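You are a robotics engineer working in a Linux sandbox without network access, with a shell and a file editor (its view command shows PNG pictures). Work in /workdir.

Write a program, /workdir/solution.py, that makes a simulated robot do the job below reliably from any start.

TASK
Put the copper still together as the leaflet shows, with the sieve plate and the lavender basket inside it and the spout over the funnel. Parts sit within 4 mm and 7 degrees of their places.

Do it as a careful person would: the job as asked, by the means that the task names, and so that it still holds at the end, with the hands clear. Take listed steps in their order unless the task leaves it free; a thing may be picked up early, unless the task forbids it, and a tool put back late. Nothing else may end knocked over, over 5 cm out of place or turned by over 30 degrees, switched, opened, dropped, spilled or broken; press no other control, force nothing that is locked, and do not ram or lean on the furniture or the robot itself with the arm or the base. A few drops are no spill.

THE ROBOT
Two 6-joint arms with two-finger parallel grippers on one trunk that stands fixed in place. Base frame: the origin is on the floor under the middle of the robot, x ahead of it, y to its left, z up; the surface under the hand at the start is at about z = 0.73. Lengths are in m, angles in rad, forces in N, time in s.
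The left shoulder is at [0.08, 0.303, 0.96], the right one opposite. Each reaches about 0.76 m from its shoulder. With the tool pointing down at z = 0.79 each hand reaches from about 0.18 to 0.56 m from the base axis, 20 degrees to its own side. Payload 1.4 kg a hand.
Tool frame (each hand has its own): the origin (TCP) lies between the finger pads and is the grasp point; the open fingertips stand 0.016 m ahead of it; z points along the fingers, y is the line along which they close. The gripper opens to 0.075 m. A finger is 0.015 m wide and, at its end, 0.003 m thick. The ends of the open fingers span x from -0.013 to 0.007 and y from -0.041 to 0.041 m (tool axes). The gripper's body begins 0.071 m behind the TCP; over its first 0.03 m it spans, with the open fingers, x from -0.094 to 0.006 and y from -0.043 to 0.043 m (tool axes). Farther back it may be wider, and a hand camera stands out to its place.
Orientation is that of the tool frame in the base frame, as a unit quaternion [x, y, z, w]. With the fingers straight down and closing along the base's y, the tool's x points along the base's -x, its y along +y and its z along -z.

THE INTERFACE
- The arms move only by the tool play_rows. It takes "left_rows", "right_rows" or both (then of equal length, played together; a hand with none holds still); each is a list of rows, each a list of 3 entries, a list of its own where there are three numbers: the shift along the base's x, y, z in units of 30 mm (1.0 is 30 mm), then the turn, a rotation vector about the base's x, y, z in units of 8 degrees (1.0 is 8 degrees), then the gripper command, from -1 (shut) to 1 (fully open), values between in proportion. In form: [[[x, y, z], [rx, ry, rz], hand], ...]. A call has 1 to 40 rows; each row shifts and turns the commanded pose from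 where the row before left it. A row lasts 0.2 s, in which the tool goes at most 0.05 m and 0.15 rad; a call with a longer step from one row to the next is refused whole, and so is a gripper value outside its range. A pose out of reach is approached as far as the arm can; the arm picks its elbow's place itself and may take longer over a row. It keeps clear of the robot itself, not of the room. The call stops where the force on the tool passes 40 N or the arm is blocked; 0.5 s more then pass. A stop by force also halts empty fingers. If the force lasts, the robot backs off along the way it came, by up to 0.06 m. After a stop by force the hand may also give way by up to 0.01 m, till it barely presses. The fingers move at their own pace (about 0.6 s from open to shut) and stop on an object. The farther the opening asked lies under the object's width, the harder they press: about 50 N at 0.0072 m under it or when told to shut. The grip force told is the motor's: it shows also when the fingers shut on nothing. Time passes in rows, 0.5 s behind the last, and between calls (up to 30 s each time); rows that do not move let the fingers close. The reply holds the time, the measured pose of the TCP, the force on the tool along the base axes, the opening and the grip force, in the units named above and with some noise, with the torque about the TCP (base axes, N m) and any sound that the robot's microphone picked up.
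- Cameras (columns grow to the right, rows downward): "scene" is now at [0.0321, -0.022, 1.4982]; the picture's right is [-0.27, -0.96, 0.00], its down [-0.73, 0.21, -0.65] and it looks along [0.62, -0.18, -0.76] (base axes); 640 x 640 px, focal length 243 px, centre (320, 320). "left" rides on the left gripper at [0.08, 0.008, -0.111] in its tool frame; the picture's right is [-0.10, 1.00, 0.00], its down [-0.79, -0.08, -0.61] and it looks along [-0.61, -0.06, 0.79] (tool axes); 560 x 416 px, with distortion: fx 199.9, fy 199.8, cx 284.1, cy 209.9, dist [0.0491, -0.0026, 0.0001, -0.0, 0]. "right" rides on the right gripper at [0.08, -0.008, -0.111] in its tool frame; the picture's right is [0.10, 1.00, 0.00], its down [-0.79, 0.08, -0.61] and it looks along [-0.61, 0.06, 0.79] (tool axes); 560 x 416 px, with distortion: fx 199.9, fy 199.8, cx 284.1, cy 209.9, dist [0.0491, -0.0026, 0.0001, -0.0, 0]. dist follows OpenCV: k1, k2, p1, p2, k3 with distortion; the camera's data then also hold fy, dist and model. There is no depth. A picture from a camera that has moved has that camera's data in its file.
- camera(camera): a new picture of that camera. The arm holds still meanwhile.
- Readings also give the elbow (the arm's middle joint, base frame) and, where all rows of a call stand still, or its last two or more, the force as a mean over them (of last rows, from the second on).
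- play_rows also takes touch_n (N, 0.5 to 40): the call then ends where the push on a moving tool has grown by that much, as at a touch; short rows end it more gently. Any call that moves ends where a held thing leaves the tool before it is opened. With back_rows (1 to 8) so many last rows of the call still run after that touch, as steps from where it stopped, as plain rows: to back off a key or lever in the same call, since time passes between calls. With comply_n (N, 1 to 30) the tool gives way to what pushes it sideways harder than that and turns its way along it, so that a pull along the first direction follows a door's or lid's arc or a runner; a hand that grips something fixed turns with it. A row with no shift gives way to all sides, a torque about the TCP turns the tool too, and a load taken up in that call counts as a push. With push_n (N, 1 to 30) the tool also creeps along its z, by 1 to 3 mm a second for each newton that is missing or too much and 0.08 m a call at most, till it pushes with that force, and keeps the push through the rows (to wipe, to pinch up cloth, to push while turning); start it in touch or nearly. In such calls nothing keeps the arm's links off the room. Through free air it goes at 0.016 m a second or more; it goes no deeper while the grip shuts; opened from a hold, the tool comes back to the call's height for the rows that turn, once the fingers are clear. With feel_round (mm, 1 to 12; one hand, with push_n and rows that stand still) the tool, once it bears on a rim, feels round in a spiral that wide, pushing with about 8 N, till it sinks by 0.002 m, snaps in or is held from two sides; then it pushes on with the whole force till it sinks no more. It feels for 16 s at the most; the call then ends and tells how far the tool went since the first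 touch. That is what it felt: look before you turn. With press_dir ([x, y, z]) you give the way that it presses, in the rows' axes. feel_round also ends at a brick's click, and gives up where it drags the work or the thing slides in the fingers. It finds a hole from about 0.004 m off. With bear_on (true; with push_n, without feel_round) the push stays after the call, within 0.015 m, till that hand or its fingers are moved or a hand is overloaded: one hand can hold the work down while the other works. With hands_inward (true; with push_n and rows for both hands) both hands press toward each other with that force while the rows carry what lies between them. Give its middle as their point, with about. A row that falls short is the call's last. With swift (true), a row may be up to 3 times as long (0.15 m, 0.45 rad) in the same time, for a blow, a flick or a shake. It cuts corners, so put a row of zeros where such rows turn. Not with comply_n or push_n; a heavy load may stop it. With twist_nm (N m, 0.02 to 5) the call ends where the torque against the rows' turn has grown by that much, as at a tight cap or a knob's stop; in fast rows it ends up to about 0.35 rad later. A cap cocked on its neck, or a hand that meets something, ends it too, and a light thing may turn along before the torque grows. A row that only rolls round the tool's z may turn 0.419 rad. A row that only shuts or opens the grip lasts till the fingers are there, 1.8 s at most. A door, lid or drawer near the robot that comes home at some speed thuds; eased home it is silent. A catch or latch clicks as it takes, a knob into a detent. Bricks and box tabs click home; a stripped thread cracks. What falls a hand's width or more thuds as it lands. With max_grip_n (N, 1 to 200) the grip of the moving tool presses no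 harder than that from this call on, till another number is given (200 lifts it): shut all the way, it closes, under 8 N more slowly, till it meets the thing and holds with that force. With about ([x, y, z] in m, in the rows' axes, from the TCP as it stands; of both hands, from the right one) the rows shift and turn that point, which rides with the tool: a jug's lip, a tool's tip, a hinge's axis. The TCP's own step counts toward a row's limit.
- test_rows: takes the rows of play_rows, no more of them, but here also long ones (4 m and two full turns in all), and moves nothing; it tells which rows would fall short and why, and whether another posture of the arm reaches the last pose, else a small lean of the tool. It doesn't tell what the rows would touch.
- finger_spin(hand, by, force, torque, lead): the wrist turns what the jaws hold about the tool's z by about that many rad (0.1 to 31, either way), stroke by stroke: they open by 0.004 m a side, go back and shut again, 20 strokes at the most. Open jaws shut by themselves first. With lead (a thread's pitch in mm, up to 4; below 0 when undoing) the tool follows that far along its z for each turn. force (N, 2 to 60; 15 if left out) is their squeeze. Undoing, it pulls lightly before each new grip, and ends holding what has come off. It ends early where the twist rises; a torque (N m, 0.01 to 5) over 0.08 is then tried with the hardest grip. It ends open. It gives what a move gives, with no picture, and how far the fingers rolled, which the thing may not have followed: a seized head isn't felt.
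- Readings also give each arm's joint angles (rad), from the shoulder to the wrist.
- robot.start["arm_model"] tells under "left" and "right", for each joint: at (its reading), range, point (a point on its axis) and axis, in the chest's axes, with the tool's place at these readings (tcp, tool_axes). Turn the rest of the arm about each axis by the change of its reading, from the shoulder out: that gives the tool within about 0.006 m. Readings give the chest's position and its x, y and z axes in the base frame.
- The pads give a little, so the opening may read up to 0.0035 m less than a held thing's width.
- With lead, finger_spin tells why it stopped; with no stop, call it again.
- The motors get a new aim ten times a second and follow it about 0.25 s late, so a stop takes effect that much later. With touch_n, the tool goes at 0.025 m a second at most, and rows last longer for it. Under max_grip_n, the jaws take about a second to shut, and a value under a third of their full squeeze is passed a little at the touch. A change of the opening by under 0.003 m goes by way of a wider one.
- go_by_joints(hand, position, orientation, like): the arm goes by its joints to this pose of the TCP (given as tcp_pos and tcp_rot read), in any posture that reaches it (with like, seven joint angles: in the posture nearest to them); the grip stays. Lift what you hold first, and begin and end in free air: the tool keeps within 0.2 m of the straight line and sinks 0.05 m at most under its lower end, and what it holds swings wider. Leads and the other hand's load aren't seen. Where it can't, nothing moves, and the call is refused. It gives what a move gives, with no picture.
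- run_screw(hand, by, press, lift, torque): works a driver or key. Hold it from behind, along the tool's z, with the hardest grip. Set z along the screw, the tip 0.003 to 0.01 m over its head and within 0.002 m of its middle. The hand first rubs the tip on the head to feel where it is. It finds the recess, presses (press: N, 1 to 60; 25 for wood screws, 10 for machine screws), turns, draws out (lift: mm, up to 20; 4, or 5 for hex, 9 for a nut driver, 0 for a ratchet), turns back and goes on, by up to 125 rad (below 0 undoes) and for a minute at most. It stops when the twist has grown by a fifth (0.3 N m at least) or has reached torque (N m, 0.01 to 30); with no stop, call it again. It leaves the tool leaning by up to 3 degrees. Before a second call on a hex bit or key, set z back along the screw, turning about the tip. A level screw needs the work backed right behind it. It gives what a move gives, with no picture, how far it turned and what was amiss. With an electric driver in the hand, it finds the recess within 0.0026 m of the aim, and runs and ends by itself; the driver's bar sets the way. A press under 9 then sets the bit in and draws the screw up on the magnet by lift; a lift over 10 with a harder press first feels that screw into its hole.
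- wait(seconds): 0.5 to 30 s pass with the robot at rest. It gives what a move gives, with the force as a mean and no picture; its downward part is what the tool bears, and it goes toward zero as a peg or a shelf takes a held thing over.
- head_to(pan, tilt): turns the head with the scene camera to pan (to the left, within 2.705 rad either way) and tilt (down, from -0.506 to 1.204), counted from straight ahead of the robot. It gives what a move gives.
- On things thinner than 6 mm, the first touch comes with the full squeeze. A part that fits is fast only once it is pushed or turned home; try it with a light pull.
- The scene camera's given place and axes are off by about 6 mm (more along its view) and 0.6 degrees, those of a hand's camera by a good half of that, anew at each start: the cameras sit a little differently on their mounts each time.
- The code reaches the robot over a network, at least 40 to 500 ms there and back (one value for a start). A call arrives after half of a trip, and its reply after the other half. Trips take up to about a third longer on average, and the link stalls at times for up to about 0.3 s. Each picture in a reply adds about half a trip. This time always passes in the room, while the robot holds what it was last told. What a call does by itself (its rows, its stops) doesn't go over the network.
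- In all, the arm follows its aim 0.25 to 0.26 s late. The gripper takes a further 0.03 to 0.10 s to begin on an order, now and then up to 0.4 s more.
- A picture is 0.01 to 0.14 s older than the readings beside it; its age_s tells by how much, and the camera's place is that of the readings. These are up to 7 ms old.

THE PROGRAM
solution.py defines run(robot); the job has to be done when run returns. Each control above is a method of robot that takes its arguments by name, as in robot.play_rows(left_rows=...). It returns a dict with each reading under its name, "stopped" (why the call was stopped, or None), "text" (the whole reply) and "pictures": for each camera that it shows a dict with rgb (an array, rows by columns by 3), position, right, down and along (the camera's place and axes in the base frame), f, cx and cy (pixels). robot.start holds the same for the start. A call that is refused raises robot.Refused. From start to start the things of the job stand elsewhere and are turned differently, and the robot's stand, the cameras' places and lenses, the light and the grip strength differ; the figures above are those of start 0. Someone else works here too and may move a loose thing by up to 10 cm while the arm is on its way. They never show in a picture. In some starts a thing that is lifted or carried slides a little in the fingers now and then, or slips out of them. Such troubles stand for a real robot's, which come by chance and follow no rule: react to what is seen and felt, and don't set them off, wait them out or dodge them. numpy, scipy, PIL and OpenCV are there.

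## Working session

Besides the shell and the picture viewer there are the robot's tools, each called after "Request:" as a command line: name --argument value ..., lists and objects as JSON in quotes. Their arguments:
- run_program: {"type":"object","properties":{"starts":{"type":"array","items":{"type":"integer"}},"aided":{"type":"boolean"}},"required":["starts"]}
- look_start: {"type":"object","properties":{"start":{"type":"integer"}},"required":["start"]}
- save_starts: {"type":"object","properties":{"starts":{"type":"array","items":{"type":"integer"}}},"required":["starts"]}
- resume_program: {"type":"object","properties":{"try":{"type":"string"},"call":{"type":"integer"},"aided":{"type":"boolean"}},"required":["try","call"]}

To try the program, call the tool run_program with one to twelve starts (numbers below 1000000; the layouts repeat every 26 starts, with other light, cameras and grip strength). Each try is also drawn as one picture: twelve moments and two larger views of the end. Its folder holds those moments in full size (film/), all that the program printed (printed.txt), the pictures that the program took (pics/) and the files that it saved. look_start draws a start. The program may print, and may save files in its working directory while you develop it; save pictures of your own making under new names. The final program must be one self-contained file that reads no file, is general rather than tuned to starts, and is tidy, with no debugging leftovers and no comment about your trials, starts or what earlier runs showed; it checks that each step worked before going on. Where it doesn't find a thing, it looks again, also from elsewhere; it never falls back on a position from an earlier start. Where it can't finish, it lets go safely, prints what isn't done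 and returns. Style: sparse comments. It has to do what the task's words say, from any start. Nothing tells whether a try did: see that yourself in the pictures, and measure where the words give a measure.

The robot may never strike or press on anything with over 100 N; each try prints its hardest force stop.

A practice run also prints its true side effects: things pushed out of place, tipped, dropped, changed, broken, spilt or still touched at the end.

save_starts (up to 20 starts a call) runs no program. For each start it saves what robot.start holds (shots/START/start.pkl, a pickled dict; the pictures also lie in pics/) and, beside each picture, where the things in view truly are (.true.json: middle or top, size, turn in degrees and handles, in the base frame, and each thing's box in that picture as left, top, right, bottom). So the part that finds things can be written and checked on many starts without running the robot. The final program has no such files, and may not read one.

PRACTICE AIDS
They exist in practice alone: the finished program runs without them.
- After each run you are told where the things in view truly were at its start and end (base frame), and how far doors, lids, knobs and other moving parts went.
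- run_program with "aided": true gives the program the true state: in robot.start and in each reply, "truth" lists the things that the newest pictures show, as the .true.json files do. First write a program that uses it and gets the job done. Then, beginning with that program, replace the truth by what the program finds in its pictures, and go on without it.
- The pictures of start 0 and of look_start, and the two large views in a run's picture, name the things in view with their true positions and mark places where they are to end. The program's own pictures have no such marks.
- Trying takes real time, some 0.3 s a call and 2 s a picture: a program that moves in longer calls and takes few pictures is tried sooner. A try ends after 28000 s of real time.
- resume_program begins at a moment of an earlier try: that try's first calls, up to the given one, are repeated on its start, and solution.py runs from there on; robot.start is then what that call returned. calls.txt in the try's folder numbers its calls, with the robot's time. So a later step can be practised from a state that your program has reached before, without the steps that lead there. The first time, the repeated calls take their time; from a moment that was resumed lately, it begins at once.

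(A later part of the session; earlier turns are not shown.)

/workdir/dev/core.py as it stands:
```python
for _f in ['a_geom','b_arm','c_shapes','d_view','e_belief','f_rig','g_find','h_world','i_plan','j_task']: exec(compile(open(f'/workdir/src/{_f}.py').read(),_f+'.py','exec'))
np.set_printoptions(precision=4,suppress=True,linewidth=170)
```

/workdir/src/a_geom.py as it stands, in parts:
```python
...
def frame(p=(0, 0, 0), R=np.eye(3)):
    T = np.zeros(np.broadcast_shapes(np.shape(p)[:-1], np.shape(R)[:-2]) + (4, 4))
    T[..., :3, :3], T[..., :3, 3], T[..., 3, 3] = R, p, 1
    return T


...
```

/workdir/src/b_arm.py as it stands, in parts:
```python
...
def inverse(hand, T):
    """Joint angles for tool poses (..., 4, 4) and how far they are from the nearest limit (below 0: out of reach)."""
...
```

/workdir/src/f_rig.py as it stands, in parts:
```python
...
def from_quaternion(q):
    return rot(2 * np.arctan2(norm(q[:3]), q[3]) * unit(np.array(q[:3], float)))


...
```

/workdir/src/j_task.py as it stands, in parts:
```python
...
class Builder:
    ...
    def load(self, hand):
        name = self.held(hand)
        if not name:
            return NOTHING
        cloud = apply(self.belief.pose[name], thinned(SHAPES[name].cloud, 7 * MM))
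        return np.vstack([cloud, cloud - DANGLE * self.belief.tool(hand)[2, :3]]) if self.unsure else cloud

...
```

```bash
cd /workdir/src; sed -n 1,330p j_task.py
```

```text
# ---------------------------------------------------------------- the job

SQUEEZE = {'flask': 16, 'funnel': 16, 'basket': 16, 'thermometer': 16, 'pillar': 40}
TIPS = {'stove': -4, 'bucket': -4, 'swan': 0}  # degrees by which a part leans as it is drawn in; sockets lean back
HIGH = TABLE + 0.095  # above every loose part, wherever it may have got to
DANGLE = 0.03  # how much lower than believed a part may hang once it has shifted in the fingers
PATIENCE = 14


class Setback(Exception):
    """A step did not work out; the state of things must be looked at anew."""


def slide_spread(tool, down, turn, astray=0.3):
    """How a held thing may have moved between the pads, as a twist in the tool's frame."""
    cov = variances(np.array([astray, 0.2, astray]) * MM, np.array([0.5, turn, 0.5]) * DEG)
    gravity = tool[2, :3] * (1, 0, 1)
    cov[:3, :3] += np.outer(gravity, gravity) * (down * MM) ** 2
    return cov


class Builder:
    def __init__(self, robot):
        self.world = World()
        self.belief = self.world.belief
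        self.rig = Rig(robot, self.belief)
        self.parked, self.doubted, self.tries, self.checked = set(), set(), collections.Counter(), False
        self.origin, self.spare, self.gripped, self.clearness, self.unsure = None, ROOMY, 0.0, 0.0, False
        self.trace = []  #dev

    # Moving

    def held(self, hand):
        return next((name for name, holder in self.belief.holder.items() if holder == hand), None)

    def load(self, hand):
        name = self.held(hand)
        if not name:
            return NOTHING
        cloud = apply(self.belief.pose[name], thinned(SHAPES[name].cloud, 7 * MM))
        return np.vstack([cloud, cloud - DANGLE * self.belief.tool(hand)[2, :3]]) if self.unsure else cloud

    def span(self, hand):
        return self.rig.width(hand) if self.held(hand) else self.rig.opening[hand]

    def guard(self, hand, stopped):
        name = self.held(hand)
        if name and self.rig.width(hand) < 3 * MM:
            self.belief.drop(name)
            raise Setback(f'the {name} slipped out of the fingers')
        if stopped:
            raise Setback(f'the {hand} arm was stopped: {stopped}')

    def travel(self, hand, q, floor=TABLE):
        self.park(other(hand))
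        belief, arm = self.belief, self.world.arm(hand)
        route = arm.route(self.world.terrain(floor=floor), belief.joints(hand), q, self.span(hand), self.load(hand))
        if route is None and floor > TABLE:
            self.travel(hand, q)
        elif route is None:
            raise Setback(f'no clear way for the {hand} arm')
        else:
            self.parked.discard(hand)
            self.guard(hand, self.rig.follow(hand, [belief.reading_for(hand, q) for q in route]))

    def park(self, hand):
        if hand not in self.parked:
            self.travel(hand, PARK[hand], HIGH)
            self.parked.add(hand)

    def glide(self, hand, T):
        """A short straight move of the real tool to a pose."""
        start, q = self.rig.pose(hand), self.belief.reading_for(hand, self.world.arm(hand).joints(T)[0])
        twist = difference(forward(hand, q), start)
        shares = np.linspace(0, 1, int(max(norm(twist[:3]) / 0.012, norm(twist[3:]) / 0.06) + 2.8))[1:]
        self.guard(hand, self.rig.play(hand, [nudged(start, twist * s * (2 - s)) for s in shares]))

    def hover(self, hand, T):
        return self.world.arm(hand).hover(self.world.terrain(), T, self.span(hand), self.load(hand))

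    def joints_over(self, hand, T):
        return self.world.arm(hand).joints(self.hover(hand, T))[0]

    def rise(self, hand):
        self.glide(hand, self.hover(hand, self.belief.tool(hand)))

    def height(self, hand, T, point):
        return (apply(self.belief.tool(hand), point) - apply(T, point))[2]

    def steer(self, hand, T, point, sink, gain=0.6):
        """One step down that takes out a share of the error by which a point of the tool misses its place at T."""
        now = self.belief.tool(hand) @ frame(point)
        twist = difference(T @ frame(point), now) * gain * (1, 1, 0, 0.4, 0.4, 0.4) - sink * np.eye(6)[2]
        self.glide(hand, nudged(now, twist) @ frame(-point))

    def approach(self, hand, T, point, low, high):
        """Sinks steadily to a height over T. With the joints' friction, a hand that turns back jumps sideways."""
        for _ in range(14):
            height = self.height(hand, T, point)
            if low < height < high:
                break
            step = 0.7 * (height - max(low, high - 3 * MM))
            self.steer(hand, T, point, np.clip(step, 1.5 * MM, max(4 * MM, step / 2)) if step > 0 else step - MM)

    def press(self, hand, T, point, mouth, push=0.0):
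        """Sinks in short steps until the load bears on something. Returns its height over T and the force."""
        free, stalls, gap = self.rig.push(hand) - push, 0, self.height(hand, T, point)
        for _ in range(30):
            push, down = self.rig.push(hand) - free, gap < 2 * MM
            if gap < -6 * MM or push > (1.3 if down else 2.5) or stalls > (1 if down else 2):
                break
            sink = 8 * MM if 0.012 < gap < mouth - 5 * MM and push < 1 and not stalls else 3.5 * MM
            self.steer(hand, T, point, sink, 0.6 if gap > mouth - 2 * MM else 0.15)
            gap, before = self.height(hand, T, point), gap
            stalls = stalls + 1 if before - gap < 1.2 * MM else 0
            self.trace.append('%.1f/%.1f' % (gap * 1e3, self.rig.push(hand) - free))  #dev
            if before - gap > 2.5 * MM and self.rig.push(hand) - free < 0.8:
                free += 0.4 * (self.rig.push(hand) - free)
        return gap, self.rig.push(hand) - free

    def draw_in(self, hand, T, point, way, push):
        """Draws a load lightly along the rim that bears it till it drops in, and straightens it. Returns the force."""
        free, start = self.rig.push(hand) - push, self.belief.tool(hand) @ frame(point)
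        rim = self.height(hand, T, point)
        for step in range(1, 9):
            if self.height(hand, T, point) < max(rim - 2.2 * MM, 2.5 * MM):
                break
            sink = np.clip(1.5 - (self.rig.push(hand) - free), -2, 2) * MM
            self.steer(hand, shifted(start, 1.2 * MM * step * way) @ frame(-point), point, sink, 0.8)
            self.trace.append('>%.1f/%.1f' % (self.height(hand, T, point) * 1e3, self.rig.push(hand) - free))  #dev
        self.glide(hand, frame(apply(self.belief.tool(hand), point) - MM * Z, T[:3, :3]) @ frame(-point))
        self.trace.append('|%.1f/%.1f' % (self.height(hand, T, point) * 1e3, self.rig.push(hand) - free))  #dev
        return self.rig.push(hand) - free

    # Looking

    def look(self, camera):
        view, world = self.rig.photo(camera), self.world
        world.observe(view)
        for name, (support, edges) in view.seen.items():
            if name in ('base', *world.resting_parts()) and edges > 30 and support < 0.26 and not world.covered(name):
                self.doubted.add(name)
        return view

    def overview(self):
        """Finds the table and the large things on it with the head's camera. Returns its last picture."""
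        world, known = self.world, self.belief.pose
        for pan, tilt in ((-0.2, 1.0), (0.1, 0.9), (-0.5, 0.9), (-0.2, 0.95)):
            self.rig.turn_head(pan, tilt)
            view = self.rig.photo('scene')
            view.fixed = view.blockers = world.robot_layout(view)
            clues = [Clues(view)]
            if world.find_fixtures(clues):
                break
        if 'table' not in known:
            raise Setback('the table was not found')
        world.find_boards(clues)
        world.find_cloth(clues)
        return view

    def sweep(self, hand):
        """Pictures from well above this hand's side of the table."""
        front, left = self.belief.pose['table'][:2, 3] + (-0.35, 0.53)
        columns = {'left': (left - 0.14, max(left - 0.4, 0)), 'right': (min(left - 0.66, -0.1), max(left - 0.92, -0.6))}
        views = []
        for y, order in zip(columns[hand], (1, -1)):
            for ahead, lean in ((0.1, 0), (0.17, 20), (0.27, 30))[::order]:
                x = max(front + ahead, 0.25 + ahead / 4)
                azimuth = np.arctan2(y - root(hand)[1], x - root(hand)[0]) / 2
                q, margin = inverse(hand, frame((x, y, TABLE + 0.19), pointing(azimuth, lean * DEG)))
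                if margin > 0.03 and not self.rig.follow(hand, [q], 0.04):
                    views.append(self.rig.photo(hand))
        self.rig.follow(hand, [PARK[hand]], 0.04)
        return views

    def survey(self):
        world = self.world
        for hand in HANDS:
            self.rig.follow(hand, [PARK[hand]])
            self.parked.add(hand)
        views = [self.overview(), *self.sweep('left'), *self.sweep('right'), self.rig.photo('scene')]
        world.review(views)
        world.review(views)
        clues = [Clues(view) for view in views]
        world.find_fixtures(clues)
        world.find_boards(clues)
        world.review(views)
        world.find_cloth(clues)
        world.find_parts(list(PARTS), clues)
        world.review(views)
        for name in world.resting_parts():
            world.settle(name)

    def vantage(self, hand, point, near, earlier):
        """Joint angles for a clear picture of a point from well above the loose parts, unlike the earlier ones."""
        arm, terrain = self.world.arm(hand), self.world.terrain(floor=HIGH)
        azimuth, lean, back = np.mgrid[0:360:15, -20:61:20, 70:200:30].reshape(3, -1)
        tools = frame(point, pointing(azimuth * DEG, lean * DEG)) @ frame(np.outer(back * MM, -Z))
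        q, margin = arm.joints(tools)
        eyes = (tools @ MOUNT[hand])[:, :3, 3]
        sight, cost = unit(eyes - point), norm((q - near) * EFFORT, axis=1) + back / 100
        for before in (unit(view.pose[:3, 3] - point) for view in earlier):
            cost += 3 * np.maximum(sight @ before, 0) ** 4 + 2 * (unit(sight[:, :2]) @ unit(before[:2])) ** 4
        good = np.flatnonzero(margin > 0.1)
        good = good[arm.room(terrain, q[good], self.span(hand), self.load(hand)) > 0.012]
        others = [(SHAPES[name], inv(T)) for name, T in self.world.resting_parts().items()
                  if norm(apply(T, SHAPES[name].centre) - point) > 0.02]
        for k in good[np.argsort(cost[good])[:40]]:
            spots = point + 0.015 * sight[k] + 0.012 * spins(4)[:, 0]
            hidden = [shape.hides(apply(T, eyes[k]), apply(T, spots)).mean() for shape, T in others]
            cost[k] += 5 * max(hidden, default=0)
        return q[good[cost[good].argmin()]] if len(good) else None

    def view_of(self, point, earlier, hand=None, near=None):
        """One more picture of a point, by the given hand or the nearer one."""
        first = hand or next(iter(HANDS.keys() - self.parked), 'left' if point[1] > 0 else 'right')
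        for hand in (first, other(first)):
            q = self.vantage(hand, point, self.belief.joints(hand) if near is None else near, earlier)
            if q is not None:
                self.travel(hand, q, HIGH)
                return self.look(hand)
        return self.view_from_head()

    def view_from_head(self):
        for hand in HANDS:
            self.park(hand)
        return self.look('scene')

    def inspect(self, name, views=(), needed=2, hand=None, near=None):
        """Confirms from different sides where a resting thing is, or else counts it as lost."""
        world, belief, views = self.world, self.belief, list(views)
        expected = belief.pose[name]
        point = apply(expected, SHAPES[name].centre * (1, 1, 1.4))
        while len(views) < 3:
            views.append(self.view_of(point, views, hand, near))
            self.note('inspect', name, views[-1])  #dev
            support, edges = np.array([view.seen.get(name, (0, 0)) for view in views]).T
            bar = (0.5 if len(views) < 3 else SURE) - faintness(name, expected)
            if len(views) >= needed and edges.max() > 22 and support @ edges > bar * edges.sum():
                break
            near = None
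        else:
            world.misses.append((name, expected))
            belief.drop(name)
            self.note('LOST', name)  #dev
        self.doubted.discard(name)
        if name in world.resting_parts():
            world.settle(name, 1.1 if name in world.seated else min(0.6 + 0.1 * self.tries[name], 1.1))
            self.note('fault %.2f' % world.fault(name) if world.ready_for(name) else 'fault -', name)  #dev

    def find(self, names, views, least):
        """Returns the things that these pictures do not show."""
        clues = [Clues(view) for view in views]
        if 'base' in names and self.world.find_fixtures(clues, ['base']):
            self.world.follow_base()
        self.world.find_parts([name for name in names if name in PARTS], clues, least)
        self.note('found %s' % {n: np.round(self.world.log.get(n, 0), 2).tolist() for n in names if n in self.belief.pose}, names[0])  #dev
        return [name for name in names if name not in self.belief.pose]

    def search(self, names):
        """Looks for lost things: where they were last, then all over the table, each time from other places."""
        world, belief = self.world, self.belief
        rng, views = np.random.default_rng(max(self.tries[name] for name in names)), []
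        for name in [name for name in names if name in belief.last_seen][:2]:
            centre, around = apply(belief.last_seen[name], SHAPES[name].centre), []
            points = [np.r_[centre[:2] + rng.normal(size=2) * 0.01, TABLE + 0.03]] * 3
            if name in PARTS and world.ready_for(name) and norm((world.seat(name)[:3, 3] - centre)[:2]) < 0.03:
                points = [apply(world.seat(name), SHAPES[name].centre)] * 2 + points[:2]
            for point in points:
                around.append(self.view_of(point, around))
                self.note('search', name, around[-1])  #dev
            views += around
        names = self.find(names, views, 0.45) if views else names
        if not names:
            return
        for ahead, aside in itertools.product((-0.2, 0), (0.36, 0.12, -0.12, -0.36)):
            x, y = belief.pose['table'][:2, 3] + (ahead, aside * (1 if ahead else -1)) + rng.normal(size=2) * 0.03
            point = np.array([np.clip(x, 0.28, 0.62), y, TABLE + 0.04])
            views.append(self.view_of(point, views[-1:], 'left' if y > 0 else 'right'))
        names = self.find(names, views + [self.view_from_head()], 0)
        if names:
            raise Setback('not found: ' + ', '.join(names))

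    # Handling

    def slide(self, name, *spread):
        A = lever(-self.belief.pose[name][:3, 3])
        self.belief.loosen(name, A @ slide_spread(self.belief.tool(self.belief.holder[name]), *spread) @ A.T)

    def refit_load(self, name, view, support):
        """Searches for the held part between the pads. Tells whether it was found to have slid."""
        belief, shape, options = self.belief, SHAPES[name], []
        tool, before = belief.tool(view.name), belief.world(name)
        view.blockers = [entry for entry in view.blockers if entry[0] != name]
        slides = itertools.product((0, 4, 8, 13, 19), (0, -7, 7, -15, 15, -25, 25, -38, 38))
        for down, turn in [*slides, (-6, 0), (-13, 0), (-20, 0)]:
            T = tool @ frame(-down * MM * unit(tool[2, :3] * (1, 0, 1)), turns(1, turn * DEG)) @ belief.pose[name]
            A = lever(tool[:3, 3] - apply(T, shape.centre)) @ both(tool)
            T, better, _ = fit(shape, T, A @ slide_spread(tool, 3, 5, 0.7) @ A.T, [view])
            options.append((better - 0.15 * norm(difference(T, before)), T))
        merit, T = max(options, key=lambda option: option[0])
        self.note('slide? %.2f -> %.2f %s' % (support, merit, np.round(difference(T, before) * ([1e3] * 3 + [1 / DEG] * 3), 1)), name)  #dev
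        if merit < max(support + 0.04, 0.4):
            return False
        belief.pose[name] = inv(tool) @ T
        self.slide(name, 2, 3, 1)
        return True

    def look_at_load(self, name, *spread):
        hand = self.belief.holder[name]
        self.slide(name, *spread)
        view = self.look(hand)
        support, edges = view.seen.get(name, (0, 0))
        if edges > 30 and support < max(self.clearness - 0.1, 0.5) and self.refit_load(name, view, support):
            support, edges = self.look(hand).seen.get(name, (0, 0))
        self.clearness = support
        regripped = abs(self.rig.width(hand) - self.gripped) > 3 * MM
        self.unsure = edges > 35 and support < 0.36 or regripped and support < 0.55

    def pick(self, name, grasp, plan):
        belief, rig, hand = self.belief, self.rig, plan.hand
        self.travel(hand, self.joints_over(hand, belief.pose[name] @ grasp))
        for height in (6 * MM, 0):
            self.clearness, edges = self.look(hand).seen.get(name, (0, 0))
            self.note('hover' if height else 'at grasp', name, self.last_view, difference(belief.tool(hand), belief.pose[name] @ grasp))  #dev
            if edges > 30 and self.clearness < 0.36 - faintness(name, belief.pose[name]):
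                self.doubted.add(name)
                raise Setback(f'the {name} is not where it was')
```

```bash
cd /workdir/src; sed -n 331,600p j_task.py
```

```text
            if height:
                self.glide(hand, shifted(belief.pose[name] @ grasp, 0.016 * Z))
            self.approach(hand, belief.pose[name] @ grasp, 0 * Z, -0.8 * MM, height + 2 * MM)
        self.doubted.discard(name)
        rig.set_opening(hand, 0, still=6, max_grip_n=SQUEEZE.get(name, 28))
        self.origin, self.gripped, self.unsure = belief.pose[name], rig.width(hand), False
        self.note('shut %.1f of %.1f' % (rig.width(hand) * 1e3, plan.width * 1e3), name, None, difference(belief.tool(hand), belief.pose[name] @ grasp))  #dev
        if abs(self.gripped - plan.width + MM) > 3.5 * MM:
            rig.set_opening(hand, min(plan.width + plan.spare, OPEN), still=4)
            self.doubted.add(name)
            raise Setback(f'the {name} was not properly in the fingers')
        belief.hand_over(name, hand)
        self.world.seated.discard(name)
        self.slide(name, 0.3, 1, 0.4)
        for point in plan.axis:
            belief.centre_in_grip(name, point)
        if PARTS[name].ways == 4:
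            belief.centre_in_grip(name, plan.axis[0] + 0.03 * np.rint(cross(Z, grasp[:3, 1])))
        self.rise(hand)
        self.look_at_load(name, 1.2, 1.2)
        self.note('lifted', name, self.last_view)  #dev

    def best_release(self, name, targets):
        """The one of these poses, or of their likes by symmetry, at which the held part is best let go of."""
        belief, hand = self.belief, self.belief.holder[name]
        arm, terrain = self.world.arm(hand), self.world.terrain()
        poses = (np.array(targets)[:, None] @ frame(R=spins(PARTS[name].ways or 48))).reshape(-1, 4, 4)
        tools = poses @ inv(belief.pose[name])
        rise = terrain.lift(apply(poses[0], SHAPES[name].cloud), 3) + 0.02
        q, margin = arm.joints(shifted(tools[None], np.array([1.5 * MM * Z, rise * Z])[:, None]))
        q, margin = q[0], margin.min(0)
        cost = strain(q, margin.clip(0)) + 2 * tools[:, 2, 2] + 6 * tools[:, 2, 1] ** 2
        good = np.flatnonzero((margin > 0.02) & (tools[:, 2, 2] < 0.2))
        good = good[np.argsort(cost[good])[:400]]
        opening = min(self.span(hand) + LET_GO * self.spare, OPEN)
        cost = cost[good] + tightness(arm.room(terrain, q[good], opening) + 1.5 * MM)
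        return poses[good[cost.argmin()]] if np.isfinite(cost).any() else None

    def put(self, name, target, final):
        """Lowers the held part into its seat, its holder or on to a free spot, and lets go once it is down."""
        world, belief, hand = self.world, self.belief, self.belief.holder[name]
        in_holder = name == 'swan' and tilt_of(target) < 0.2 and not self.unsure
        parent = PARTS[name].parent if final else 'cooler board' if in_holder else None
        planned, mouth = target @ inv(belief.pose[name]), world.terrain().lift(apply(target, SHAPES[name].cloud), 2)
        foot = 0.028 * Z * (name == 'swan') if parent else SHAPES[name].centre
        on_parent = inv(belief.pose[parent]) @ target if parent else None

        def place():
            pose = world.goal(name) if final else belief.pose[parent] @ on_parent if parent else target
            return spun(name, pose, planned @ belief.pose[name])

        def aim(way=0 * Z):
            """The tool's pose with the part down, or tipped and set back to be drawn in; and the part's foot."""
            point = apply(belief.pose[name], foot)
            twist = np.r_[-3 * MM * way, TIPS.get(name, 4) * DEG * cross(Z, way)]
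            return nudged(place() @ inv(belief.pose[name]) @ frame(point), twist) @ frame(-point), point

        def check(*spread):
            self.look_at_load(name, *spread)
            self.note({1.2: 'over', 0.2: 'near'}[spread[0]], name, self.last_view, difference(belief.tool(hand) @ frame(aim()[1]), aim()[0] @ frame(aim()[1])))  #dev
            if final and self.doubted & set(bearers(name)):
                raise Setback(f'the seat of the {name} has moved')
            if parent and self.unsure:
                raise Setback(f'the {name} has shifted in the fingers')

        self.travel(hand, self.joints_over(hand, aim()[0]))
        check(1.2, 0.8)
        if norm(difference(aim()[0], planned) * (1, 1, 1, 0.06, 0.06, 0.06)) > 0.012:
            raise Setback(f'the {name} has slid in the fingers')
        mouth += DANGLE * self.unsure
        square = PARTS[name].ways == 4
        sight = unit((aim()[0][:3, :3] @ (aim()[1] - MOUNT[hand][:3, 3])) * (1, 1, 0))
        ways = turns(2, np.array([45, 225, 135, 315, 45] if square else [0, 180, 45, 225, 135]) * DEG) @ sight
        for way in [*ways, 0 * Z] if parent and square else [0 * Z, *ways]:
            self.glide(hand, shifted(aim(way)[0], (mouth + 0.02) * Z))
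            self.approach(hand, *aim(way), mouth + 0.014, mouth + 0.03)
            for height in (0.011, 4 * MM) if parent else (5 * MM,):
                check(0.2, 0.3, 0.1)
                self.approach(hand, *aim(way), -1, mouth + height)
            self.note('aligned', name, None, difference(belief.tool(hand) @ frame(aim()[1]), aim(way)[0] @ frame(aim()[1])))  #dev
            self.trace = []  #dev
            gap, push = self.press(hand, *aim(way), mouth)
            if way.any():
                gap, push = self.press(hand, *aim(), mouth, self.draw_in(hand, *aim(), way, push))
            self.note('pressed gap %.1f of %.1f %s' % (gap * 1e3, mouth * 1e3, ' '.join(self.trace)), name)  #dev
            if not parent or self.is_down(name, bearers(name) if final else [parent], place, gap, mouth, way.any()):
                eased = shifted(self.rig.pose(hand), np.clip(push - 0.3, 0, 4) * MM * Z)
                self.guard(hand, self.rig.play(hand, [eased]))
                self.let_go(name, place(), parent)
                return True
        self.rise(hand)
        return False

    def is_down(self, name, supports, place, gap, mouth, dragged):
        """Learns from the height at which the held part came to bear, and tells whether it is down in its place."""
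        belief, deep = self.belief, -4.5 * MM < gap < 3.3 * MM
        for bearer in supports:
            belief.loosen(bearer, resting(0.6, 1, 0.2, 0.6) if bearer in PARTS else resting(0.5, 0.3))
        self.slide(name, 0.8, 1.5 if dragged else 0.8, 0.3 if gap < 3 * MM else 1)
        if gap > 3 * MM and abs(gap - mouth) < 4.5 * MM:
            belief.expect(name, shifted(belief.world(name), (mouth - gap) * Z), resting(99, 99, 1, 99), supports[0])
        if deep:
            belief.expect(name, place(), resting(1.5, 99, 1, 99), supports[0])
        if gap < 5 * MM:
            self.look_at_load(name, 0, 0, 0)
            self.note('down', name, self.last_view, difference(belief.world(name), place()))  #dev
        off = difference(belief.world(name), place())
        return deep and abs(off[2]) < 3.3 * MM and norm(off[:2]) < 5 * MM and norm(off[3:]) < 10 * DEG

    def release_width(self, hand):
        """Shares the room between the inside and the outside of the fingers, which would wedge in a neck."""
        terrain, tool, width = self.world.terrain(), self.belief.tool(hand), self.rig.width(hand)

        def room(opening):
            fingers = np.vstack([shape.cloud + Y * side * opening / 2 for side, shape in FINGERS.items()])
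            return min(terrain.room(apply(tool, fingers)).min() + 1.5 * MM, (opening - width - MM) / 2)

        return max(np.minimum(width + np.array([6.5, 8, 10, 13, 17, 22]) * MM, OPEN), key=room)

    def let_go(self, name, place, parent):
        belief, hand = self.belief, self.belief.holder[name]
        opening = self.release_width(hand)
        belief.hand_over(name, None)
        if not parent:
            belief.put(name, toppled(name, belief.pose[name]), resting(3, 3, 3, 1))
        belief.loosen(name, loose(2, 5))
        if parent:
            belief.expect(name, place, resting(1, 99, 0.5, 5) if name in WOBBLY else resting(1.5, 99, 0.7, 2.5), parent)
        self.rig.set_opening(hand, opening, still=5)
        self.rise(hand)
        view = self.rig.photo(hand)
        if name in WOBBLY:
            self.world.find_lean(name, view)
        self.world.observe(view)
        self.note('left', name, view)  #dev
        self.inspect(name, [view], 3 if name in WOBBLY else 2, hand)

    def put_aside(self, name, planned=()):
        world, origin = self.world, self.origin
        terrain, present = world.terrain(), self.belief.world(name)[:3, :3]
        from_holder = name in SLOTS and tilt_of(origin) < 0.2
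        back = [origin] * int(origin[2, 3] < TABLE + 0.04 and not from_holder and not world.collides(name, origin))
        as_it_is = [standing(name, R @ present, spot) for spot in world.free_spots(name, terrain) for R in spins(12)]
        stopovers = ([way[0] for way in batch] for batch in world.stopovers(name, origin, terrain))
        for targets in [as_it_is] if self.unsure else itertools.chain([planned, back], stopovers, [as_it_is]):
            target = self.best_release(name, targets) if targets else None
            if target is not None and self.put(name, target, False):
                return
        raise Setback(f'nowhere to put the {name}')

    def take(self, name, plan):
        """Takes a part as planned, if it is still where the plan has it."""
        belief, before = self.belief, self.belief.pose[name]
        grasp, upright, was_in_place = inv(before) @ plan.grasp, tilt_of(before) < 3 * DEG, self.world.in_place(name)
        self.note('plan %s c%.1f%s lean %.0f %.0f %s' % (plan.hand, plan.cost, 'T' * (plan.spare < ROOMY), 180 - tilt_of(plan.grasp) / DEG, 180 - tilt_of(plan.target @ grasp) / DEG, plan.final or 'relay t%.0f' % (tilt_of(plan.target) / DEG)), name)  #dev
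        self.spare, self.rig.opening[plan.hand] = plan.spare, min(plan.width + plan.spare, OPEN)
        belief.loosen(name, resting(1.5, 3) if upright else loose(2, 4))
        self.inspect(name, needed=1 if upright else 2, hand=plan.hand, near=self.joints_over(plan.hand, plan.grasp))
        if name in belief.pose and (was_in_place or not self.world.in_place(name)):
            belief.pose[name] = spun(name, belief.pose[name], before)
            if norm(difference(belief.pose[name] @ grasp, plan.grasp) * (1, 1, 1, 0.05, 0.05, 0.05)) < 0.008:
                self.pick(name, grasp, plan)

    def carry(self, name, shunned=None):
        """Brings a part to its seat or a step nearer to it, or else away from a point that it is to shun."""
        world, belief, wanted, planned = self.world, self.belief, shunned is None, []
        self.tries[name] += 1
        if name not in belief.holder:
            plan = world.plan(name, wanted, shunned, 2 * max(self.tries[name] - 3, 0))
            crowder = world.crowder(name) if plan is None and wanted and self.tries[name] > 1 else None
            if plan:
                self.take(name, plan)
                planned = [] if plan.final else [plan.target]
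            elif crowder:
                self.carry(crowder, belief.pose[name][:3, 3])
            else:
                self.doubted.add(name)
                raise Setback(f'no way to take the {name}')
        if name in belief.holder:
            target = self.best_release(name, [world.goal(name)]) if wanted and not planned and not self.unsure else None
            if target is None or not self.put(name, target, True):
                self.put_aside(name, planned)

    def back_off(self):
        for hand in HANDS.keys() - self.parked:
            arm = self.world.arm(hand)
            if not self.held(hand) and self.rig.opening[hand] == 0:
                self.rig.set_opening(hand, 0.03)
            if arm.room(self.world.terrain(), self.belief.joints(hand), self.span(hand), self.load(hand)) < 0.01:
                with contextlib.suppress(Setback):
                    self.rise(hand)

    # The whole job

    def left_to_do(self):
        return [name for name in PARTS if not self.world.in_place(name)]

    def look_over(self):
        views = []
        for name in ('boiler', 'bucket', 'swan'):
            views.append(self.view_of(apply(self.belief.pose[name], SHAPES[name].centre), views[-1:]))
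            self.note('final', name, views[-1])  #dev
        self.doubted.update(WOBBLY)
        self.checked = True

    def advance(self):
        """Does the next thing that is due."""
        world, belief = self.world, self.belief
        self.doubted &= belief.pose.keys() - belief.holder.keys()
        lost = [name for name in ('base', *PARTS) if name not in belief.pose]
        if self.doubted and 'base' not in lost:
            name = min(self.doubted, key=['base', *PARTS].index)
            self.tries[name, 'doubts'] += 1
            belief.loosen(name, resting(2, 1) if name == 'base' else loose(1.5, 3))
            self.inspect(name)
        elif lost:
            self.tries.update(lost)
            self.search(lost)
        elif not self.left_to_do():
            self.look_over()
        else:
            due, self.checked = self.left_to_do()[0], False
            blocker = world.blocker(due)
            name = next(iter(belief.holder), blocker or due)
            self.carry(name, None if name == due and not blocker else belief.world(due)[:3, 3])

    def attempt(self, step, *arguments):
        try:
            step(*arguments)
        except Setback as setback:
            print('Setback:', setback)
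            self.note('SETBACK %s' % setback, 'base')  #dev
            self.tries['setbacks'] += 0.3
            self.back_off()

    def clear_hands(self):
        """Puts down what is still held, if all else fails straight below the hand, and parks the arms."""
        for hand in HANDS:
            for _ in range(3):
                if self.held(hand):
                    self.attempt(self.put_aside, self.held(hand))
            if self.held(hand):
                self.rig.play(hand, shifted(self.rig.pose(hand), np.outer(np.arange(1, 36), -0.01 * Z)), touch_n=5)
                self.belief.hand_over(self.held(hand), None)
                self.rig.set_opening(hand, min(self.rig.width(hand) + ROOMY, OPEN), still=5)
                self.back_off()
        for hand in [*HANDS] * 2:
            self.attempt(self.park, hand)

    def build(self):
        self.attempt(self.survey)
        while 'table' in self.belief.pose and max(self.tries.values(), default=0) < PATIENCE:
            if self.checked and not self.doubted and not self.left_to_do():
                break
            self.attempt(self.advance)
        self.clear_hands()
        print('Not done, these are not in place: ' + ', '.join(self.left_to_do()) if self.left_to_do()
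              else 'The still is assembled.')


def run(robot):
    Builder(robot).build()
```

```bash
cd /workdir; cat dev/spy.py; cat dev/t_plan.py; cat dev/t_cam.py; cat dev/dg.py
```

```text
from core import *
import pickle,time,traceback,resource
from shapes0 import NAMES,truth_pose
from show import draw
class Spy:
    def __init__(s,r): s.r=r;s.Refused=r.Refused;s.start=r.start;s.truth={};pickle.dump(r.start,open('start.pkl','wb'));s.fresh={};s.log=open('log.pkl','wb');s.absorb(r.start);s.n=0
    def absorb(s,r):
        if r.get('truth'):
            s.fresh={NAMES.get(t['name'],t['name']):t for t in r['truth']};s.truth.update(s.fresh)
    def __getattr__(s,n):
        def f(**k):
            r=getattr(s.r,n)(**k);s.n+=1
            if n=='camera': s.absorb(r);s.last=r
            pickle.dump((n,k,{a:b for a,b in r.items() if a not in('pictures','truth')}),s.log);s.log.flush()
            return r
        return f
class Dev(Builder):
    def __init__(s,robot):
        s.spy=Spy(robot);s.out=open('notes.txt','w');s.rec=open('rec.pkl','wb');s.t0=time.time();super().__init__(s.spy)
    def look(s,c): s.last_view=super().look(c);return s.last_view
    def say(s,*a): print(*a,file=s.out,flush=True)
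    def note(s,tag,name,view=None,err=None):
        B=s.belief;h=B.holder.get(name) or (view.name if view is not None and view.name in HANDS else None)
        o='%3d %-8s %-9s'%(s.spy.n,name,tag)
        if err is not None: o+=' e%s'%' '.join('%.1f'%x for x in err[:3]*1e3)+' r%.1f'%(norm(err[3:])/DEG)
        if h: o+=' F%s w%.0f'%(' '.join('%.0f'%x for x in s.rig.reading[h+'_contact_force']),s.rig.width(h)*1e3)
        if view is not None:
            par=PARTS[name].parent if name in PARTS else 'base';F=s.spy.fresh
            o+=' | '+' '.join('%s %.2f/%d'%(n[:4],*view.seen[n]) for n in (name,par) if n in view.seen)
            low=['%s %.2f/%d'%(n,*v) for n,v in view.seen.items() if v[0]<.33 and v[1]>30 and n in PARTS and n!=name]
            if name in F and name in B.pose:
                mid=lambda n:np.array([{'bucket':.0185,'swan':-.0005}.get(n,0),0,F[n]['size'][2]/2])
                ref=par if par in F and par in B.pose and norm(np.array(F[name]['centre'])-F[par]['centre'])<.15 else None
                if ref:
                    tru=np.array(F[name]['centre'])-F[par]['centre'];bel=apply(B.world(name),mid(name))-apply(B.world(par),mid(par))
                    o+=' | true %s t%d b-t %s t%.1f'%(' '.join('%.0f'%x for x in tru*1e3),F[name]['tilt'],' '.join('%.1f'%x for x in (bel-tru)*1e3),tilt_of(B.world(name))/DEG)
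                else: o+=' | abs t%d b-t %s t%.1f'%(F[name]['tilt'],' '.join('%.1f'%x for x in (apply(B.world(name),mid(name))-F[name]['centre'])*1e3),tilt_of(B.world(name))/DEG)
            if low: o+=' LOW '+', '.join(low)
            cv2.imwrite('v%03d_%s_%s.jpg'%(s.spy.n,name,tag.split()[0]),draw(view,2)[::-1,::-1] if view.name in HANDS else draw(view,2))
            pickle.dump(dict(n=s.spy.n,tag=tag,name=name,pic={k:v for k,v in s.spy.last['pictures'][view.name].items() if k!='rgb'},cam=view.name,pose=view.pose,width=view.width,q=view.q,white=view.white,things={n:B.world(n) for n in B.pose},holder=dict(B.holder),tools={h:B.tool(h) for h in HANDS},truth=dict(s.spy.fresh),seen=view.seen),s.rec);s.rec.flush()
        s.say(o)
    def finish(s):
        F=s.spy.truth;G=truth_pose(F['base']);o=''
        for n in PARTS:
            if n not in F: continue
            c=apply(G,drawn(n)+np.array([{'bucket':.0185,'swan':-.0005}.get(n,0),0,F[n]['size'][2]/2]));e=(F[n]['centre']-c)*1e3
            y=wrap(F[n]['yaw']-F['base']['yaw'],360/PARTS[n].ways) if PARTS[n].ways else 0
            o+=' %s%.1f'%(n[:2],norm(e))+('t%d'%F[n]['tilt'] if F[n]['tilt']>1 else '')+('y%d'%y if abs(y)>1 else '')+('z%.0f'%e[2] if abs(e[2])>1.6 else '')
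        s.say('999 FINAL'+o)
        print('calls',s.spy.n,'real %.0f cpu %.0f mem %d'%(time.time()-s.t0,time.process_time(),resource.getrusage(0).ru_maxrss/1e3))
def go(robot,cls=Dev):
    d=cls(robot)
    try: d.build()
    except Exception: print(traceback.format_exc()[-700:])
    d.finish()
class Dropper(Dev):
    """practice only: lets go of some parts half way, to exercise the recovery"""
    def __init__(s,robot,names):
        super().__init__(robot);s.rng=np.random.default_rng(int(robot.start['pictures']['scene']['rgb'].sum()));s.todo=set(names(s.rng));follow=s.rig.follow
        def f(hand,route,*a,**k):
            n=s.held(hand)
            if n not in s.todo: return follow(hand,route,*a,**k)
            s.todo.discard(n);q=s.belief.q[hand];follow(hand,[q+(route[0]-q)*s.rng.uniform(.15,.7)])
            s.note('DROP at %s'%s.belief.world(n)[:3,3].round(2),n);s.rig.set_opening(hand,min(s.rig.width(hand)+.03,OPEN),still=4);s.rig.set_opening(hand,0,still=5)
            return follow(hand,route,*a,**k)
        s.rig.follow=f
from core import *
import sys,time,pickle
def world(s,upto=None):
    W=World();W.belief,W.cloth=pickle.load(open('/workdir/dev/worlds/%d.pkl'%s,'rb'))
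    for n in PARTS:
        if n==upto or not upto: break
        W.belief.pose[n]=W.goal(n);W.seated.add(n)
    return W
def chain_(W,n,verbose=True,limit=4):
    B=W.belief;out='';q=dict(PARK)
    for k in range(limit):
        t=time.time();ter=W.terrain([n]);T=B.pose[n];p=W.plan(n,True);m=n
        if not p:
            m=W.crowder(n)
            if m: p=W.plan(m,False,T[:3,3]);T=B.pose[m];ter=W.terrain([m])
        if not p: return out+' %s NONE %.0fs'%(n,time.time()-t)
        c,h,g,ax,w,spare,U,final=p;g=inv(T)@g
        if not PARTS[m].ways:
            a=np.arctan2(-g[0,1],g[1,1]);U=U@flat(0,0,0,-wrap(a,2*np.pi/AROUND))
        A=W.arm(h);full=W.terrain();o=min(w+spare,OPEN);ld=apply(inv(g),thinned(SHAPES[m].cloud,.008))
        a,a2,b=[A.joints(x)[0] for x in (A.hover(full,T@g,o),A.hover(ter,T@g,w,ld),A.hover(ter,U@g,w,ld))]
        r1=A.route(full,q[h],a,o);r2=A.route(ter,a2,b,w,ld);q[h]=b;q[other(h)]=PARK[other(h)]
        if verbose or not final or c>12 or r1 is None or r2 is None or spare<ROOMY: out+=' %s w%.0f %s%s c%.0f%s l%.0f,%.0f%s %.0fs;'%(m[:4],w*1e3,h[0],'' if final else '>t%.0f'%(tilt_of(U)/DEG),c,'T'*(spare<ROOMY),180-tilt_of(T@g)/DEG,180-tilt_of(U@g)/DEG,' NOROUTE'*(r1 is None or r2 is None),time.time()-t)
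        B.pose[m]=U if final or (m=='swan' and tilt_of(U)<.2) else toppled(m,U)
        if final: return out
    return out+' LOOP'
if __name__=='__main__':
  only=[a for a in sys.argv[1:] if a in PARTS]
  for s in [int(a) for a in sys.argv[1:] if a not in PARTS]:
    W=world(s);out='%2d'%s
    for n in PARTS:
        if not only or n in only: out+=chain_(W,n,bool(only))
        W.belief.pose[n]=W.goal(n);W.seated.add(n)
    print(out,flush=True)
from z import *
def refit(r,v,sig=(20,3)):
    B=Belief();name=v.name
    things={n:T for n,T in r['things'].items() if n not in r['holder']}
    for n,T in things.items(): B.put(n,T,loose(.01,.01))
    B.reset('scene',loose(*sig));v.name='scene';v.told=v.pose;P0=v.pose
    lay=lambda view:[(n,SHAPES[n],B.pose[n]) for n in things]+[(':',s,T) for n,s,T in v.fixed]+[(':',SHAPES[n],r['things'][n]) for n in r['holder']]
    for k in range(2):
        seen=B.observe(v,lay);B.reset('scene',loose(3,.7))
    v.name=name
    return v.pose,P0,seen
if __name__=='__main__':
  for r,v in views(sys.argv[1],[int(a) for a in sys.argv[2:]]):
    P,P0,seen=refit(r,v);h=v.name;q=r['q'][h]
    d=difference(P,P0);T0=r['tools'][h];T1=P@inv(P0)@T0
    print(r['n'],'base %.2f'%seen.get('base',(0,))[0],(d*([1e3]*3+[1/DEG]*3)).round(1),'q',q.round(2),'dq deg',((inverse(h,T1)[0]-inverse(h,T0)[0])/DEG).round(1),'bend',((inverse(h,T0)[0]-q)/DEG).round(1))
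import sys,re,glob
for d in sorted(glob.glob('/workdir/runs/%s'%sys.argv[1]),key=lambda d:int(d.split('start')[1])):
    L=open(d+'/notes.txt').read().split('\n');out=[];mis=[]
    for l in L:
        m=re.search(r'fault ([\d.]+)',l);g=re.search(r'gap (-?[\d.]+)',l);s=re.search(r'slide\? ([\d.]+) -> ([\d.]+)',l)
        if m and float(m[1])<3: mis.append(l.split()[1][:3]+m[1].lstrip('0'))
        if 'DROP' in l or 'LOST' in l or 'SETBACK' in l or 'found' in l or 'relay' in l or 'FINAL' in l or (g and not -3<float(g[1])<3.3) or (s and float(s[2])>float(s[1])+.02):
            if g: l=l[:l.index(' of ')].replace('pressed ','')+'/'+l.split(' of ')[1].split()[0]
            out.append(re.sub(r' +',' ',re.sub(r'np.float64\(([\d.]{4})\d*\)',r'\1',re.sub(r' F-?\d.*','',l.replace('base     SETBACK','!')))).strip()[:210 if 'FINAL' in l else 100])
    n=int(sys.argv[2]) if sys.argv[2:] else 25
    print('==',d.split('/')[-1],' '.join(mis));print('  '+' ; '.join(out[:n]+[o for o in out[n:] if 'FINAL' in o]))
```

```bash
cd /workdir; grep -n -i "burner\|SETBACK" runs/026_start7/notes.txt | cut -c1-260 | head -70
```

```text
2: 51 base     SETBACK not found: coil
23:105 base     SETBACK the flask slipped out of the fingers
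54:169 base     SETBACK the pillar slipped out of the fingers
95:261 burner   plan left c17.1 lean 0 0 relay t0
96:264 burner   inspect   F-0 0 0 w48 | burn 0.64/75 base 0.59/20 | abs t0 b-t 6.4 4.2 -0.1 t0.0
97:264 burner   fault 89.87
98:266 burner   hover     e2.0 -0.9 48.2 r0.1 F-1 1 -0 w48 | burn 0.70/94 | abs t0 b-t 6.4 4.1 -0.1 t0.0
99:270 burner   at grasp  e-2.3 -0.8 6.2 r0.4 F-0 0 0 w48 | burn 0.67/110 | abs t0 b-t 6.4 4.2 -0.1 t0.0
100:272 burner   shut 28.9 of 30.0 e-1.2 -1.1 0.2 r0.1
101:274 burner   lifted    F0 0 -1 w29 | burn 0.63/94 | abs t1 b-t 6.7 4.4 0.9 t0.5
102:276 burner   over      e4.3 1.9 37.4 r1.0 F1 0 -1 w29 | burn 0.67/95 base 0.69/36 | abs t0 b-t 9.5 3.3 1.4 t0.5
103:278 burner   near      e0.0 -3.2 24.7 r0.7 F1 0 1 w29 | burn 0.65/95 base 0.71/42 | abs t1 b-t 9.3 3.1 0.7 t0.5
104:282 burner   aligned   e-0.7 -0.3 2.0 r0.7 F0 0 0 w29
105:283 burner   pressed gap 0.8 of 0.0 0.8/2.4 F0 -1 2 w29
106:287 burner   left      F-1 0 -1 w46 | burn 0.63/94 base 0.79/30 | abs t0 b-t 9.4 2.7 0.3 t0.1
107:289 burner   inspect   F0 1 0 w46 | burn 0.66/70 base 0.81/168 | abs t0 b-t 9.4 2.7 0.4 t0.6
108:289 burner   fault 69.61
109:289 burner   plan right c10.2 lean 0 0 True
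110:292 burner   inspect   F0 1 0 w48 | burn 0.60/65 | abs t0 b-t 9.1 2.3 0.2 t0.1
111:292 burner   fault 69.65
112:294 burner   hover     e-0.9 1.2 46.2 r0.8 F-0 -0 0 w48 | burn 0.71/95 base 0.71/16 | abs t0 b-t 9.2 2.4 0.1 t0.1
113:298 burner   at grasp  e-0.7 -1.4 7.6 r0.5 F0 -0 1 w48 | burn 0.69/113 | abs t0 b-t 9.3 2.5 0.1 t0.1
114:301 burner   shut 28.9 of 30.0 e0.6 1.0 -0.0 r0.2
115:303 burner   lifted    F0 -0 -0 w29 | burn 0.68/102 base 0.65/9 | abs t1 b-t 8.9 2.1 1.2 t0.4
116:305 burner   over      e5.6 5.2 41.3 r0.9 F5 1 -1 w29 | burn 0.65/102 base 0.17/174 | true -17 83 57 t1 b-t 12.0 6.6 5.4 t0.8 LOW funnel 0.25/51, sieve 0.20/37
117:305 base     SETBACK the seat of the burner has moved
133:329 burner   over      e-0.0 -5.5 29.9 r1.1 F-0 -1 -0 w29 | burn 0.66/102 base 0.26/179 | true -17 79 49 t1 b-t 6.6 0.2 1.9 t1.1 LOW funnel 0.31/44, pillar 0.13/38
134:331 burner   near      e-0.0 -1.3 24.1 r0.4 F-0 0 -1 w29 | burn 0.67/102 base 0.23/168 | true -17 83 43 t0 b-t 6.5 0.1 2.1 t0.3 LOW funnel 0.27/39, pillar 0.09/32
135:331 base     SETBACK the seat of the burner has moved
141:341 burner   over      e2.5 0.8 37.5 r0.9 F-1 -0 -1 w29 | burn 0.65/102 base 0.79/148 | abs t0 b-t 8.7 3.3 0.6 t0.7
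142:343 burner   near      e-1.1 0.0 20.0 r0.4 F0 -0 -0 w29 | burn 0.63/102 base 0.81/106 | abs t0 b-t 9.2 2.5 0.1 t0.3
143:346 burner   aligned   e-0.1 1.6 5.0 r0.6 F0 -0 0 w29
144:348 burner   pressed gap -0.0 of 0.0 1.6/-0.1 -0.0/3.1 F1 -0 2 w29
145:352 burner   left      F0 -0 -0 w51 | burn 0.70/97 base 0.81/121 | abs t0 b-t 9.7 2.7 -0.5 t0.3
146:354 burner   inspect   F1 1 -0 w51 | burn 0.65/70 | abs t0 b-t 9.3 2.4 0.2 t0.2
147:354 burner   fault 69.29
151:356 burner   plan right c12.0 lean 0 0 True
152:358 burner   inspect   F0 -2 -0 w48 | burn 0.68/65 base 0.68/12 | abs t0 b-t 9.1 2.2 0.1 t0.1
153:358 burner   fault 69.32
154:360 burner   hover     e0.7 0.9 47.5 r0.7 F1 0 1 w48 | burn 0.71/94 base 0.66/11 | abs t0 b-t 9.1 2.2 0.1 t0.1
155:364 burner   at grasp  e-1.3 -0.4 7.4 r0.3 F-0 -1 0 w48 | burn 0.71/113 | abs t0 b-t 9.2 2.2 0.1 t0.1
156:367 burner   shut 28.7 of 30.0 e-0.9 0.1 -1.3 r0.1
157:369 burner   lifted    F0 -0 -1 w29 | burn 0.67/99 | abs t1 b-t 9.0 2.4 0.8 t0.5
158:371 burner   over      e-4.8 -0.3 33.3 r1.5 F-3 -2 -0 w29 | burn 0.62/99 base 0.28/168 | true -24 82 52 t1 b-t 9.2 2.3 2.2 t1.4 LOW funnel 0.21/34, sieve 0.20/45, pillar 0.21/36
159:373 burner   near      e2.3 2.0 28.5 r0.2 F-2 -1 -1 w29 | burn 0.65/99 base 0.23/164 | true -16 84 47 t0 b-t 8.0 2.4 2.5 t0.2 LOW funnel 0.27/42, pillar 0.12/32
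160:373 base     SETBACK the seat of the burner has moved
172:391 burner   over      e-3.0 1.2 32.2 r0.3 F0 -1 -0 w29 | burn 0.65/100 base 0.78/114 | abs t0 b-t 9.2 2.4 0.2 t0.2
173:393 burner   near      e1.5 0.6 20.4 r0.2 F0 -0 1 w29 | burn 0.66/100 base 0.78/99 | abs t0 b-t 9.7 2.8 0.5 t0.1
174:397 burner   aligned   e1.0 0.1 3.6 r0.4 F-0 0 0 w29
175:399 burner   pressed gap 0.3 of 0.0 1.0/-0.3 0.3/2.7 F-0 -1 2 w29
176:403 burner   left      F-1 -0 -0 w51 | burn 0.74/98 base 0.80/104 | abs t0 b-t 9.9 3.2 -0.2 t0.1
177:405 burner   inspect   F-0 0 1 w51 | burn 0.62/71 | abs t0 b-t 9.7 3.0 0.2 t0.2
178:405 burner   fault 69.00
182:407 burner   plan right c17.5 lean 0 0 True
183:409 burner   inspect   F-1 -1 0 w48 | burn 0.64/65 base 0.65/13 | abs t0 b-t 9.4 2.7 0.1 t0.1
184:409 burner   fault 69.05
185:411 burner   hover     e-0.8 2.4 48.6 r1.1 F-0 0 0 w48 | burn 0.72/94 base 0.71/17 | abs t0 b-t 9.5 2.8 0.1 t0.1
186:415 burner   at grasp  e0.1 -0.7 6.3 r0.1 F0 0 1 w48 | burn 0.67/114 | abs t0 b-t 9.6 2.8 0.1 t0.1
187:417 burner   shut 28.9 of 30.0 e0.7 -0.9 -0.4 r0.5
188:419 burner   lifted    F-0 1 -0 w29 | burn 0.68/99 base 0.64/9 | abs t1 b-t 9.4 1.7 1.9 t0.4
189:421 burner   over      e-2.0 3.7 31.0 r1.8 F4 1 -1 w29 | burn 0.66/99 base 0.14/159 | true -25 81 49 t2 b-t 13.0 7.4 3.0 t1.8 LOW funnel 0.27/34, sieve 0.17/42, pillar 0.23/32
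190:421 base     SETBACK the seat of the burner has moved
206:445 burner   over      e5.0 -0.6 34.7 r1.1 F-1 -1 -0 w29 | burn 0.67/98 base 0.81/118 | abs t1 b-t 9.6 3.2 0.8 t0.9
207:447 burner   near      e-1.7 -3.5 18.1 r0.7 F-1 -0 -1 w29 | burn 0.64/98 base 0.81/97 | abs t1 b-t 9.9 3.3 0.2 t0.8
208:451 burner   aligned   e0.3 0.9 3.5 r0.4 F-0 0 1 w29
209:452 burner   pressed gap 0.2 of 0.0 0.2/1.9 F0 -1 1 w29
210:456 burner   left      F-1 0 -0 w51 | burn 0.71/96 base 0.82/110 | abs t0 b-t 9.2 3.1 -0.5 t0.1
211:458 burner   inspect   F-1 -1 1 w51 | burn 0.64/70 | abs t0 b-t 8.8 2.9 0.2 t0.1
212:458 burner   fault 69.35
235:529 burner   plan right c10.5 lean 0 0 True
```

```bash
cd /workdir/dev; cat > t_log.py <<'E'
from core import *
import pickle,sys
def calls(run):
    f=open('/workdir/runs/%s/log.pkl'%run,'rb');o=[]
    try:
        while 1:o.append(pickle.load(f))
    except EOFError: pass
    return o
if __name__=='__main__':
  L=calls(sys.argv[1]);h=sys.argv[2]
  for n in range(int(sys.argv[3]),int(sys.argv[4])+1):
    name,k,r=L[n-1]
    if h+'_tcp_pos' not in r: print(n,name,list(r));continue
    T=frame(r[h+'_tcp_pos'],from_quaternion(r[h+'_tcp_rot']))
    print(n,name,len(k.get(h+'_rows',[])),'t%.1f'%r['t'],r[h+'_tcp_pos'],inverse(h,T)[0].round(3),r[h+'_joint angles'],r[h+'_contact_force'],r['stopped'])
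    if 'short' in r['text'] or 'reach' in r['text']: print('   ',r['text'][:300])
E
python t_log.py 026_start7 right 302 308; python t_log.py 026_start7 right 327 332; python -c "
from t_log import *
L=calls('026_start7');print(L[303][2]['text'])"
```

```text
302 play_rows 6 t688.5 [0.3206, 0.0192, 0.7894] [ 0.949  0.956  1.21   1.08  -0.004  0.609] [0.949, 0.956, 0.0, 1.211, 1.079, 1.574, -0.609] [0.5, -0.2, -0.2] None
303 camera ['stopped', 'text', 'taken']
304 play_rows 34 t697.2 [0.5252, -0.0808, 0.7962] [ 0.365  1.3    0.485  1.48  -0.013 -1.943] [0.365, 1.3, 0.0, 0.483, 1.48, 1.585, 1.943] [5.3, 1.4, -1.3] None
305 camera ['stopped', 'text', 'taken']
306 play_rows 13 t701.8 [0.4931, -0.1431, 0.8469] [ 0.385  0.926  0.995  1.239 -0.341 -1.176] [0.386, 0.925, 0.0, 0.997, 1.237, 1.913, 1.175] [-2.9, -1.8, -2.4] None
307 camera ['stopped', 'text', 'taken']
308 play_rows 20 t707.6 [0.5082, -0.1939, 0.87] [0.212 0.778 1.166 1.021 0.192 0.538] [0.211, 0.777, 0.0, 1.168, 1.019, 1.377, -0.539] [1.0, -0.6, 0.6] None
327 camera ['stopped', 'text', 'taken']
328 play_rows 29 t765.3 [0.5249, -0.0851, 0.7975] [ 0.361  1.218  0.64   1.386 -0.024 -1.944] [0.361, 1.213, 0.0, 0.649, 1.381, 1.595, 1.944] [-0.2, -0.7, -0.2] None
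329 camera ['stopped', 'text', 'taken']
330 play_rows 4 t768.0 [0.5244, -0.0809, 0.7915] [ 0.364  1.216  0.67   1.351 -0.01  -1.945] [0.365, 1.216, 0.0, 0.67, 1.351, 1.581, 1.946] [-0.1, 0.2, -0.7] None
331 camera ['stopped', 'text', 'taken']
332 play_rows 13 t772.5 [0.5032, -0.1328, 0.8626] [ 0.39   0.927  0.926  1.255 -0.318 -1.153] [0.391, 0.929, 0.0, 0.927, 1.255, 1.89, 1.154] [0.9, -0.6, -0.8] None
t: 697.2
left_tcp_pos: [0.22, 0.3113, 1.0136]
left_tcp_rot: [-0.032, 0.993, -0.01, 0.114]
left_contact_force: [-0.6, -0.8, 0.6]
left_mean force: [-0.09, -0.27, 0.08]
left_moment: [0.03, -0.03, 0.04]
left_grip_width: 0.0458
left_grip_force: 0.1
left_joint angles: [-0.099, -0.454, 0.0, 2.023, 1.346, 1.536, -0.031]
left_elbow: [-0.0349, 0.2901, 1.1972]
right_tcp_pos: [0.5252, -0.0808, 0.7962]
right_tcp_rot: [0.708, 0.703, -0.059, -0.019]
right_contact_force: [5.3, 1.4, -1.3]
right_mean force: [0.69, 0.69, -0.81]
right_moment: [-0.03, -0.04, -0.02]
right_grip_width: 0.0289
right_grip_force: 26.5
right_joint angles: [0.365, 1.3, 0.0, 0.483, 1.48, 1.585, 1.943]
right_elbow: [0.3159, -0.2021, 1.03]
right joints allow a turn about the tool's z of: [0.0, 0.0]
chest position: [0.0001, 0.0001, 0.9602]
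chest axes: [[1.0, 0.0, 0.0001], [0.0, 1.0, 0.0], [-0.0001, 0.0, 1.0]]
head pan, tilt: [-0.201, 1.0]
```

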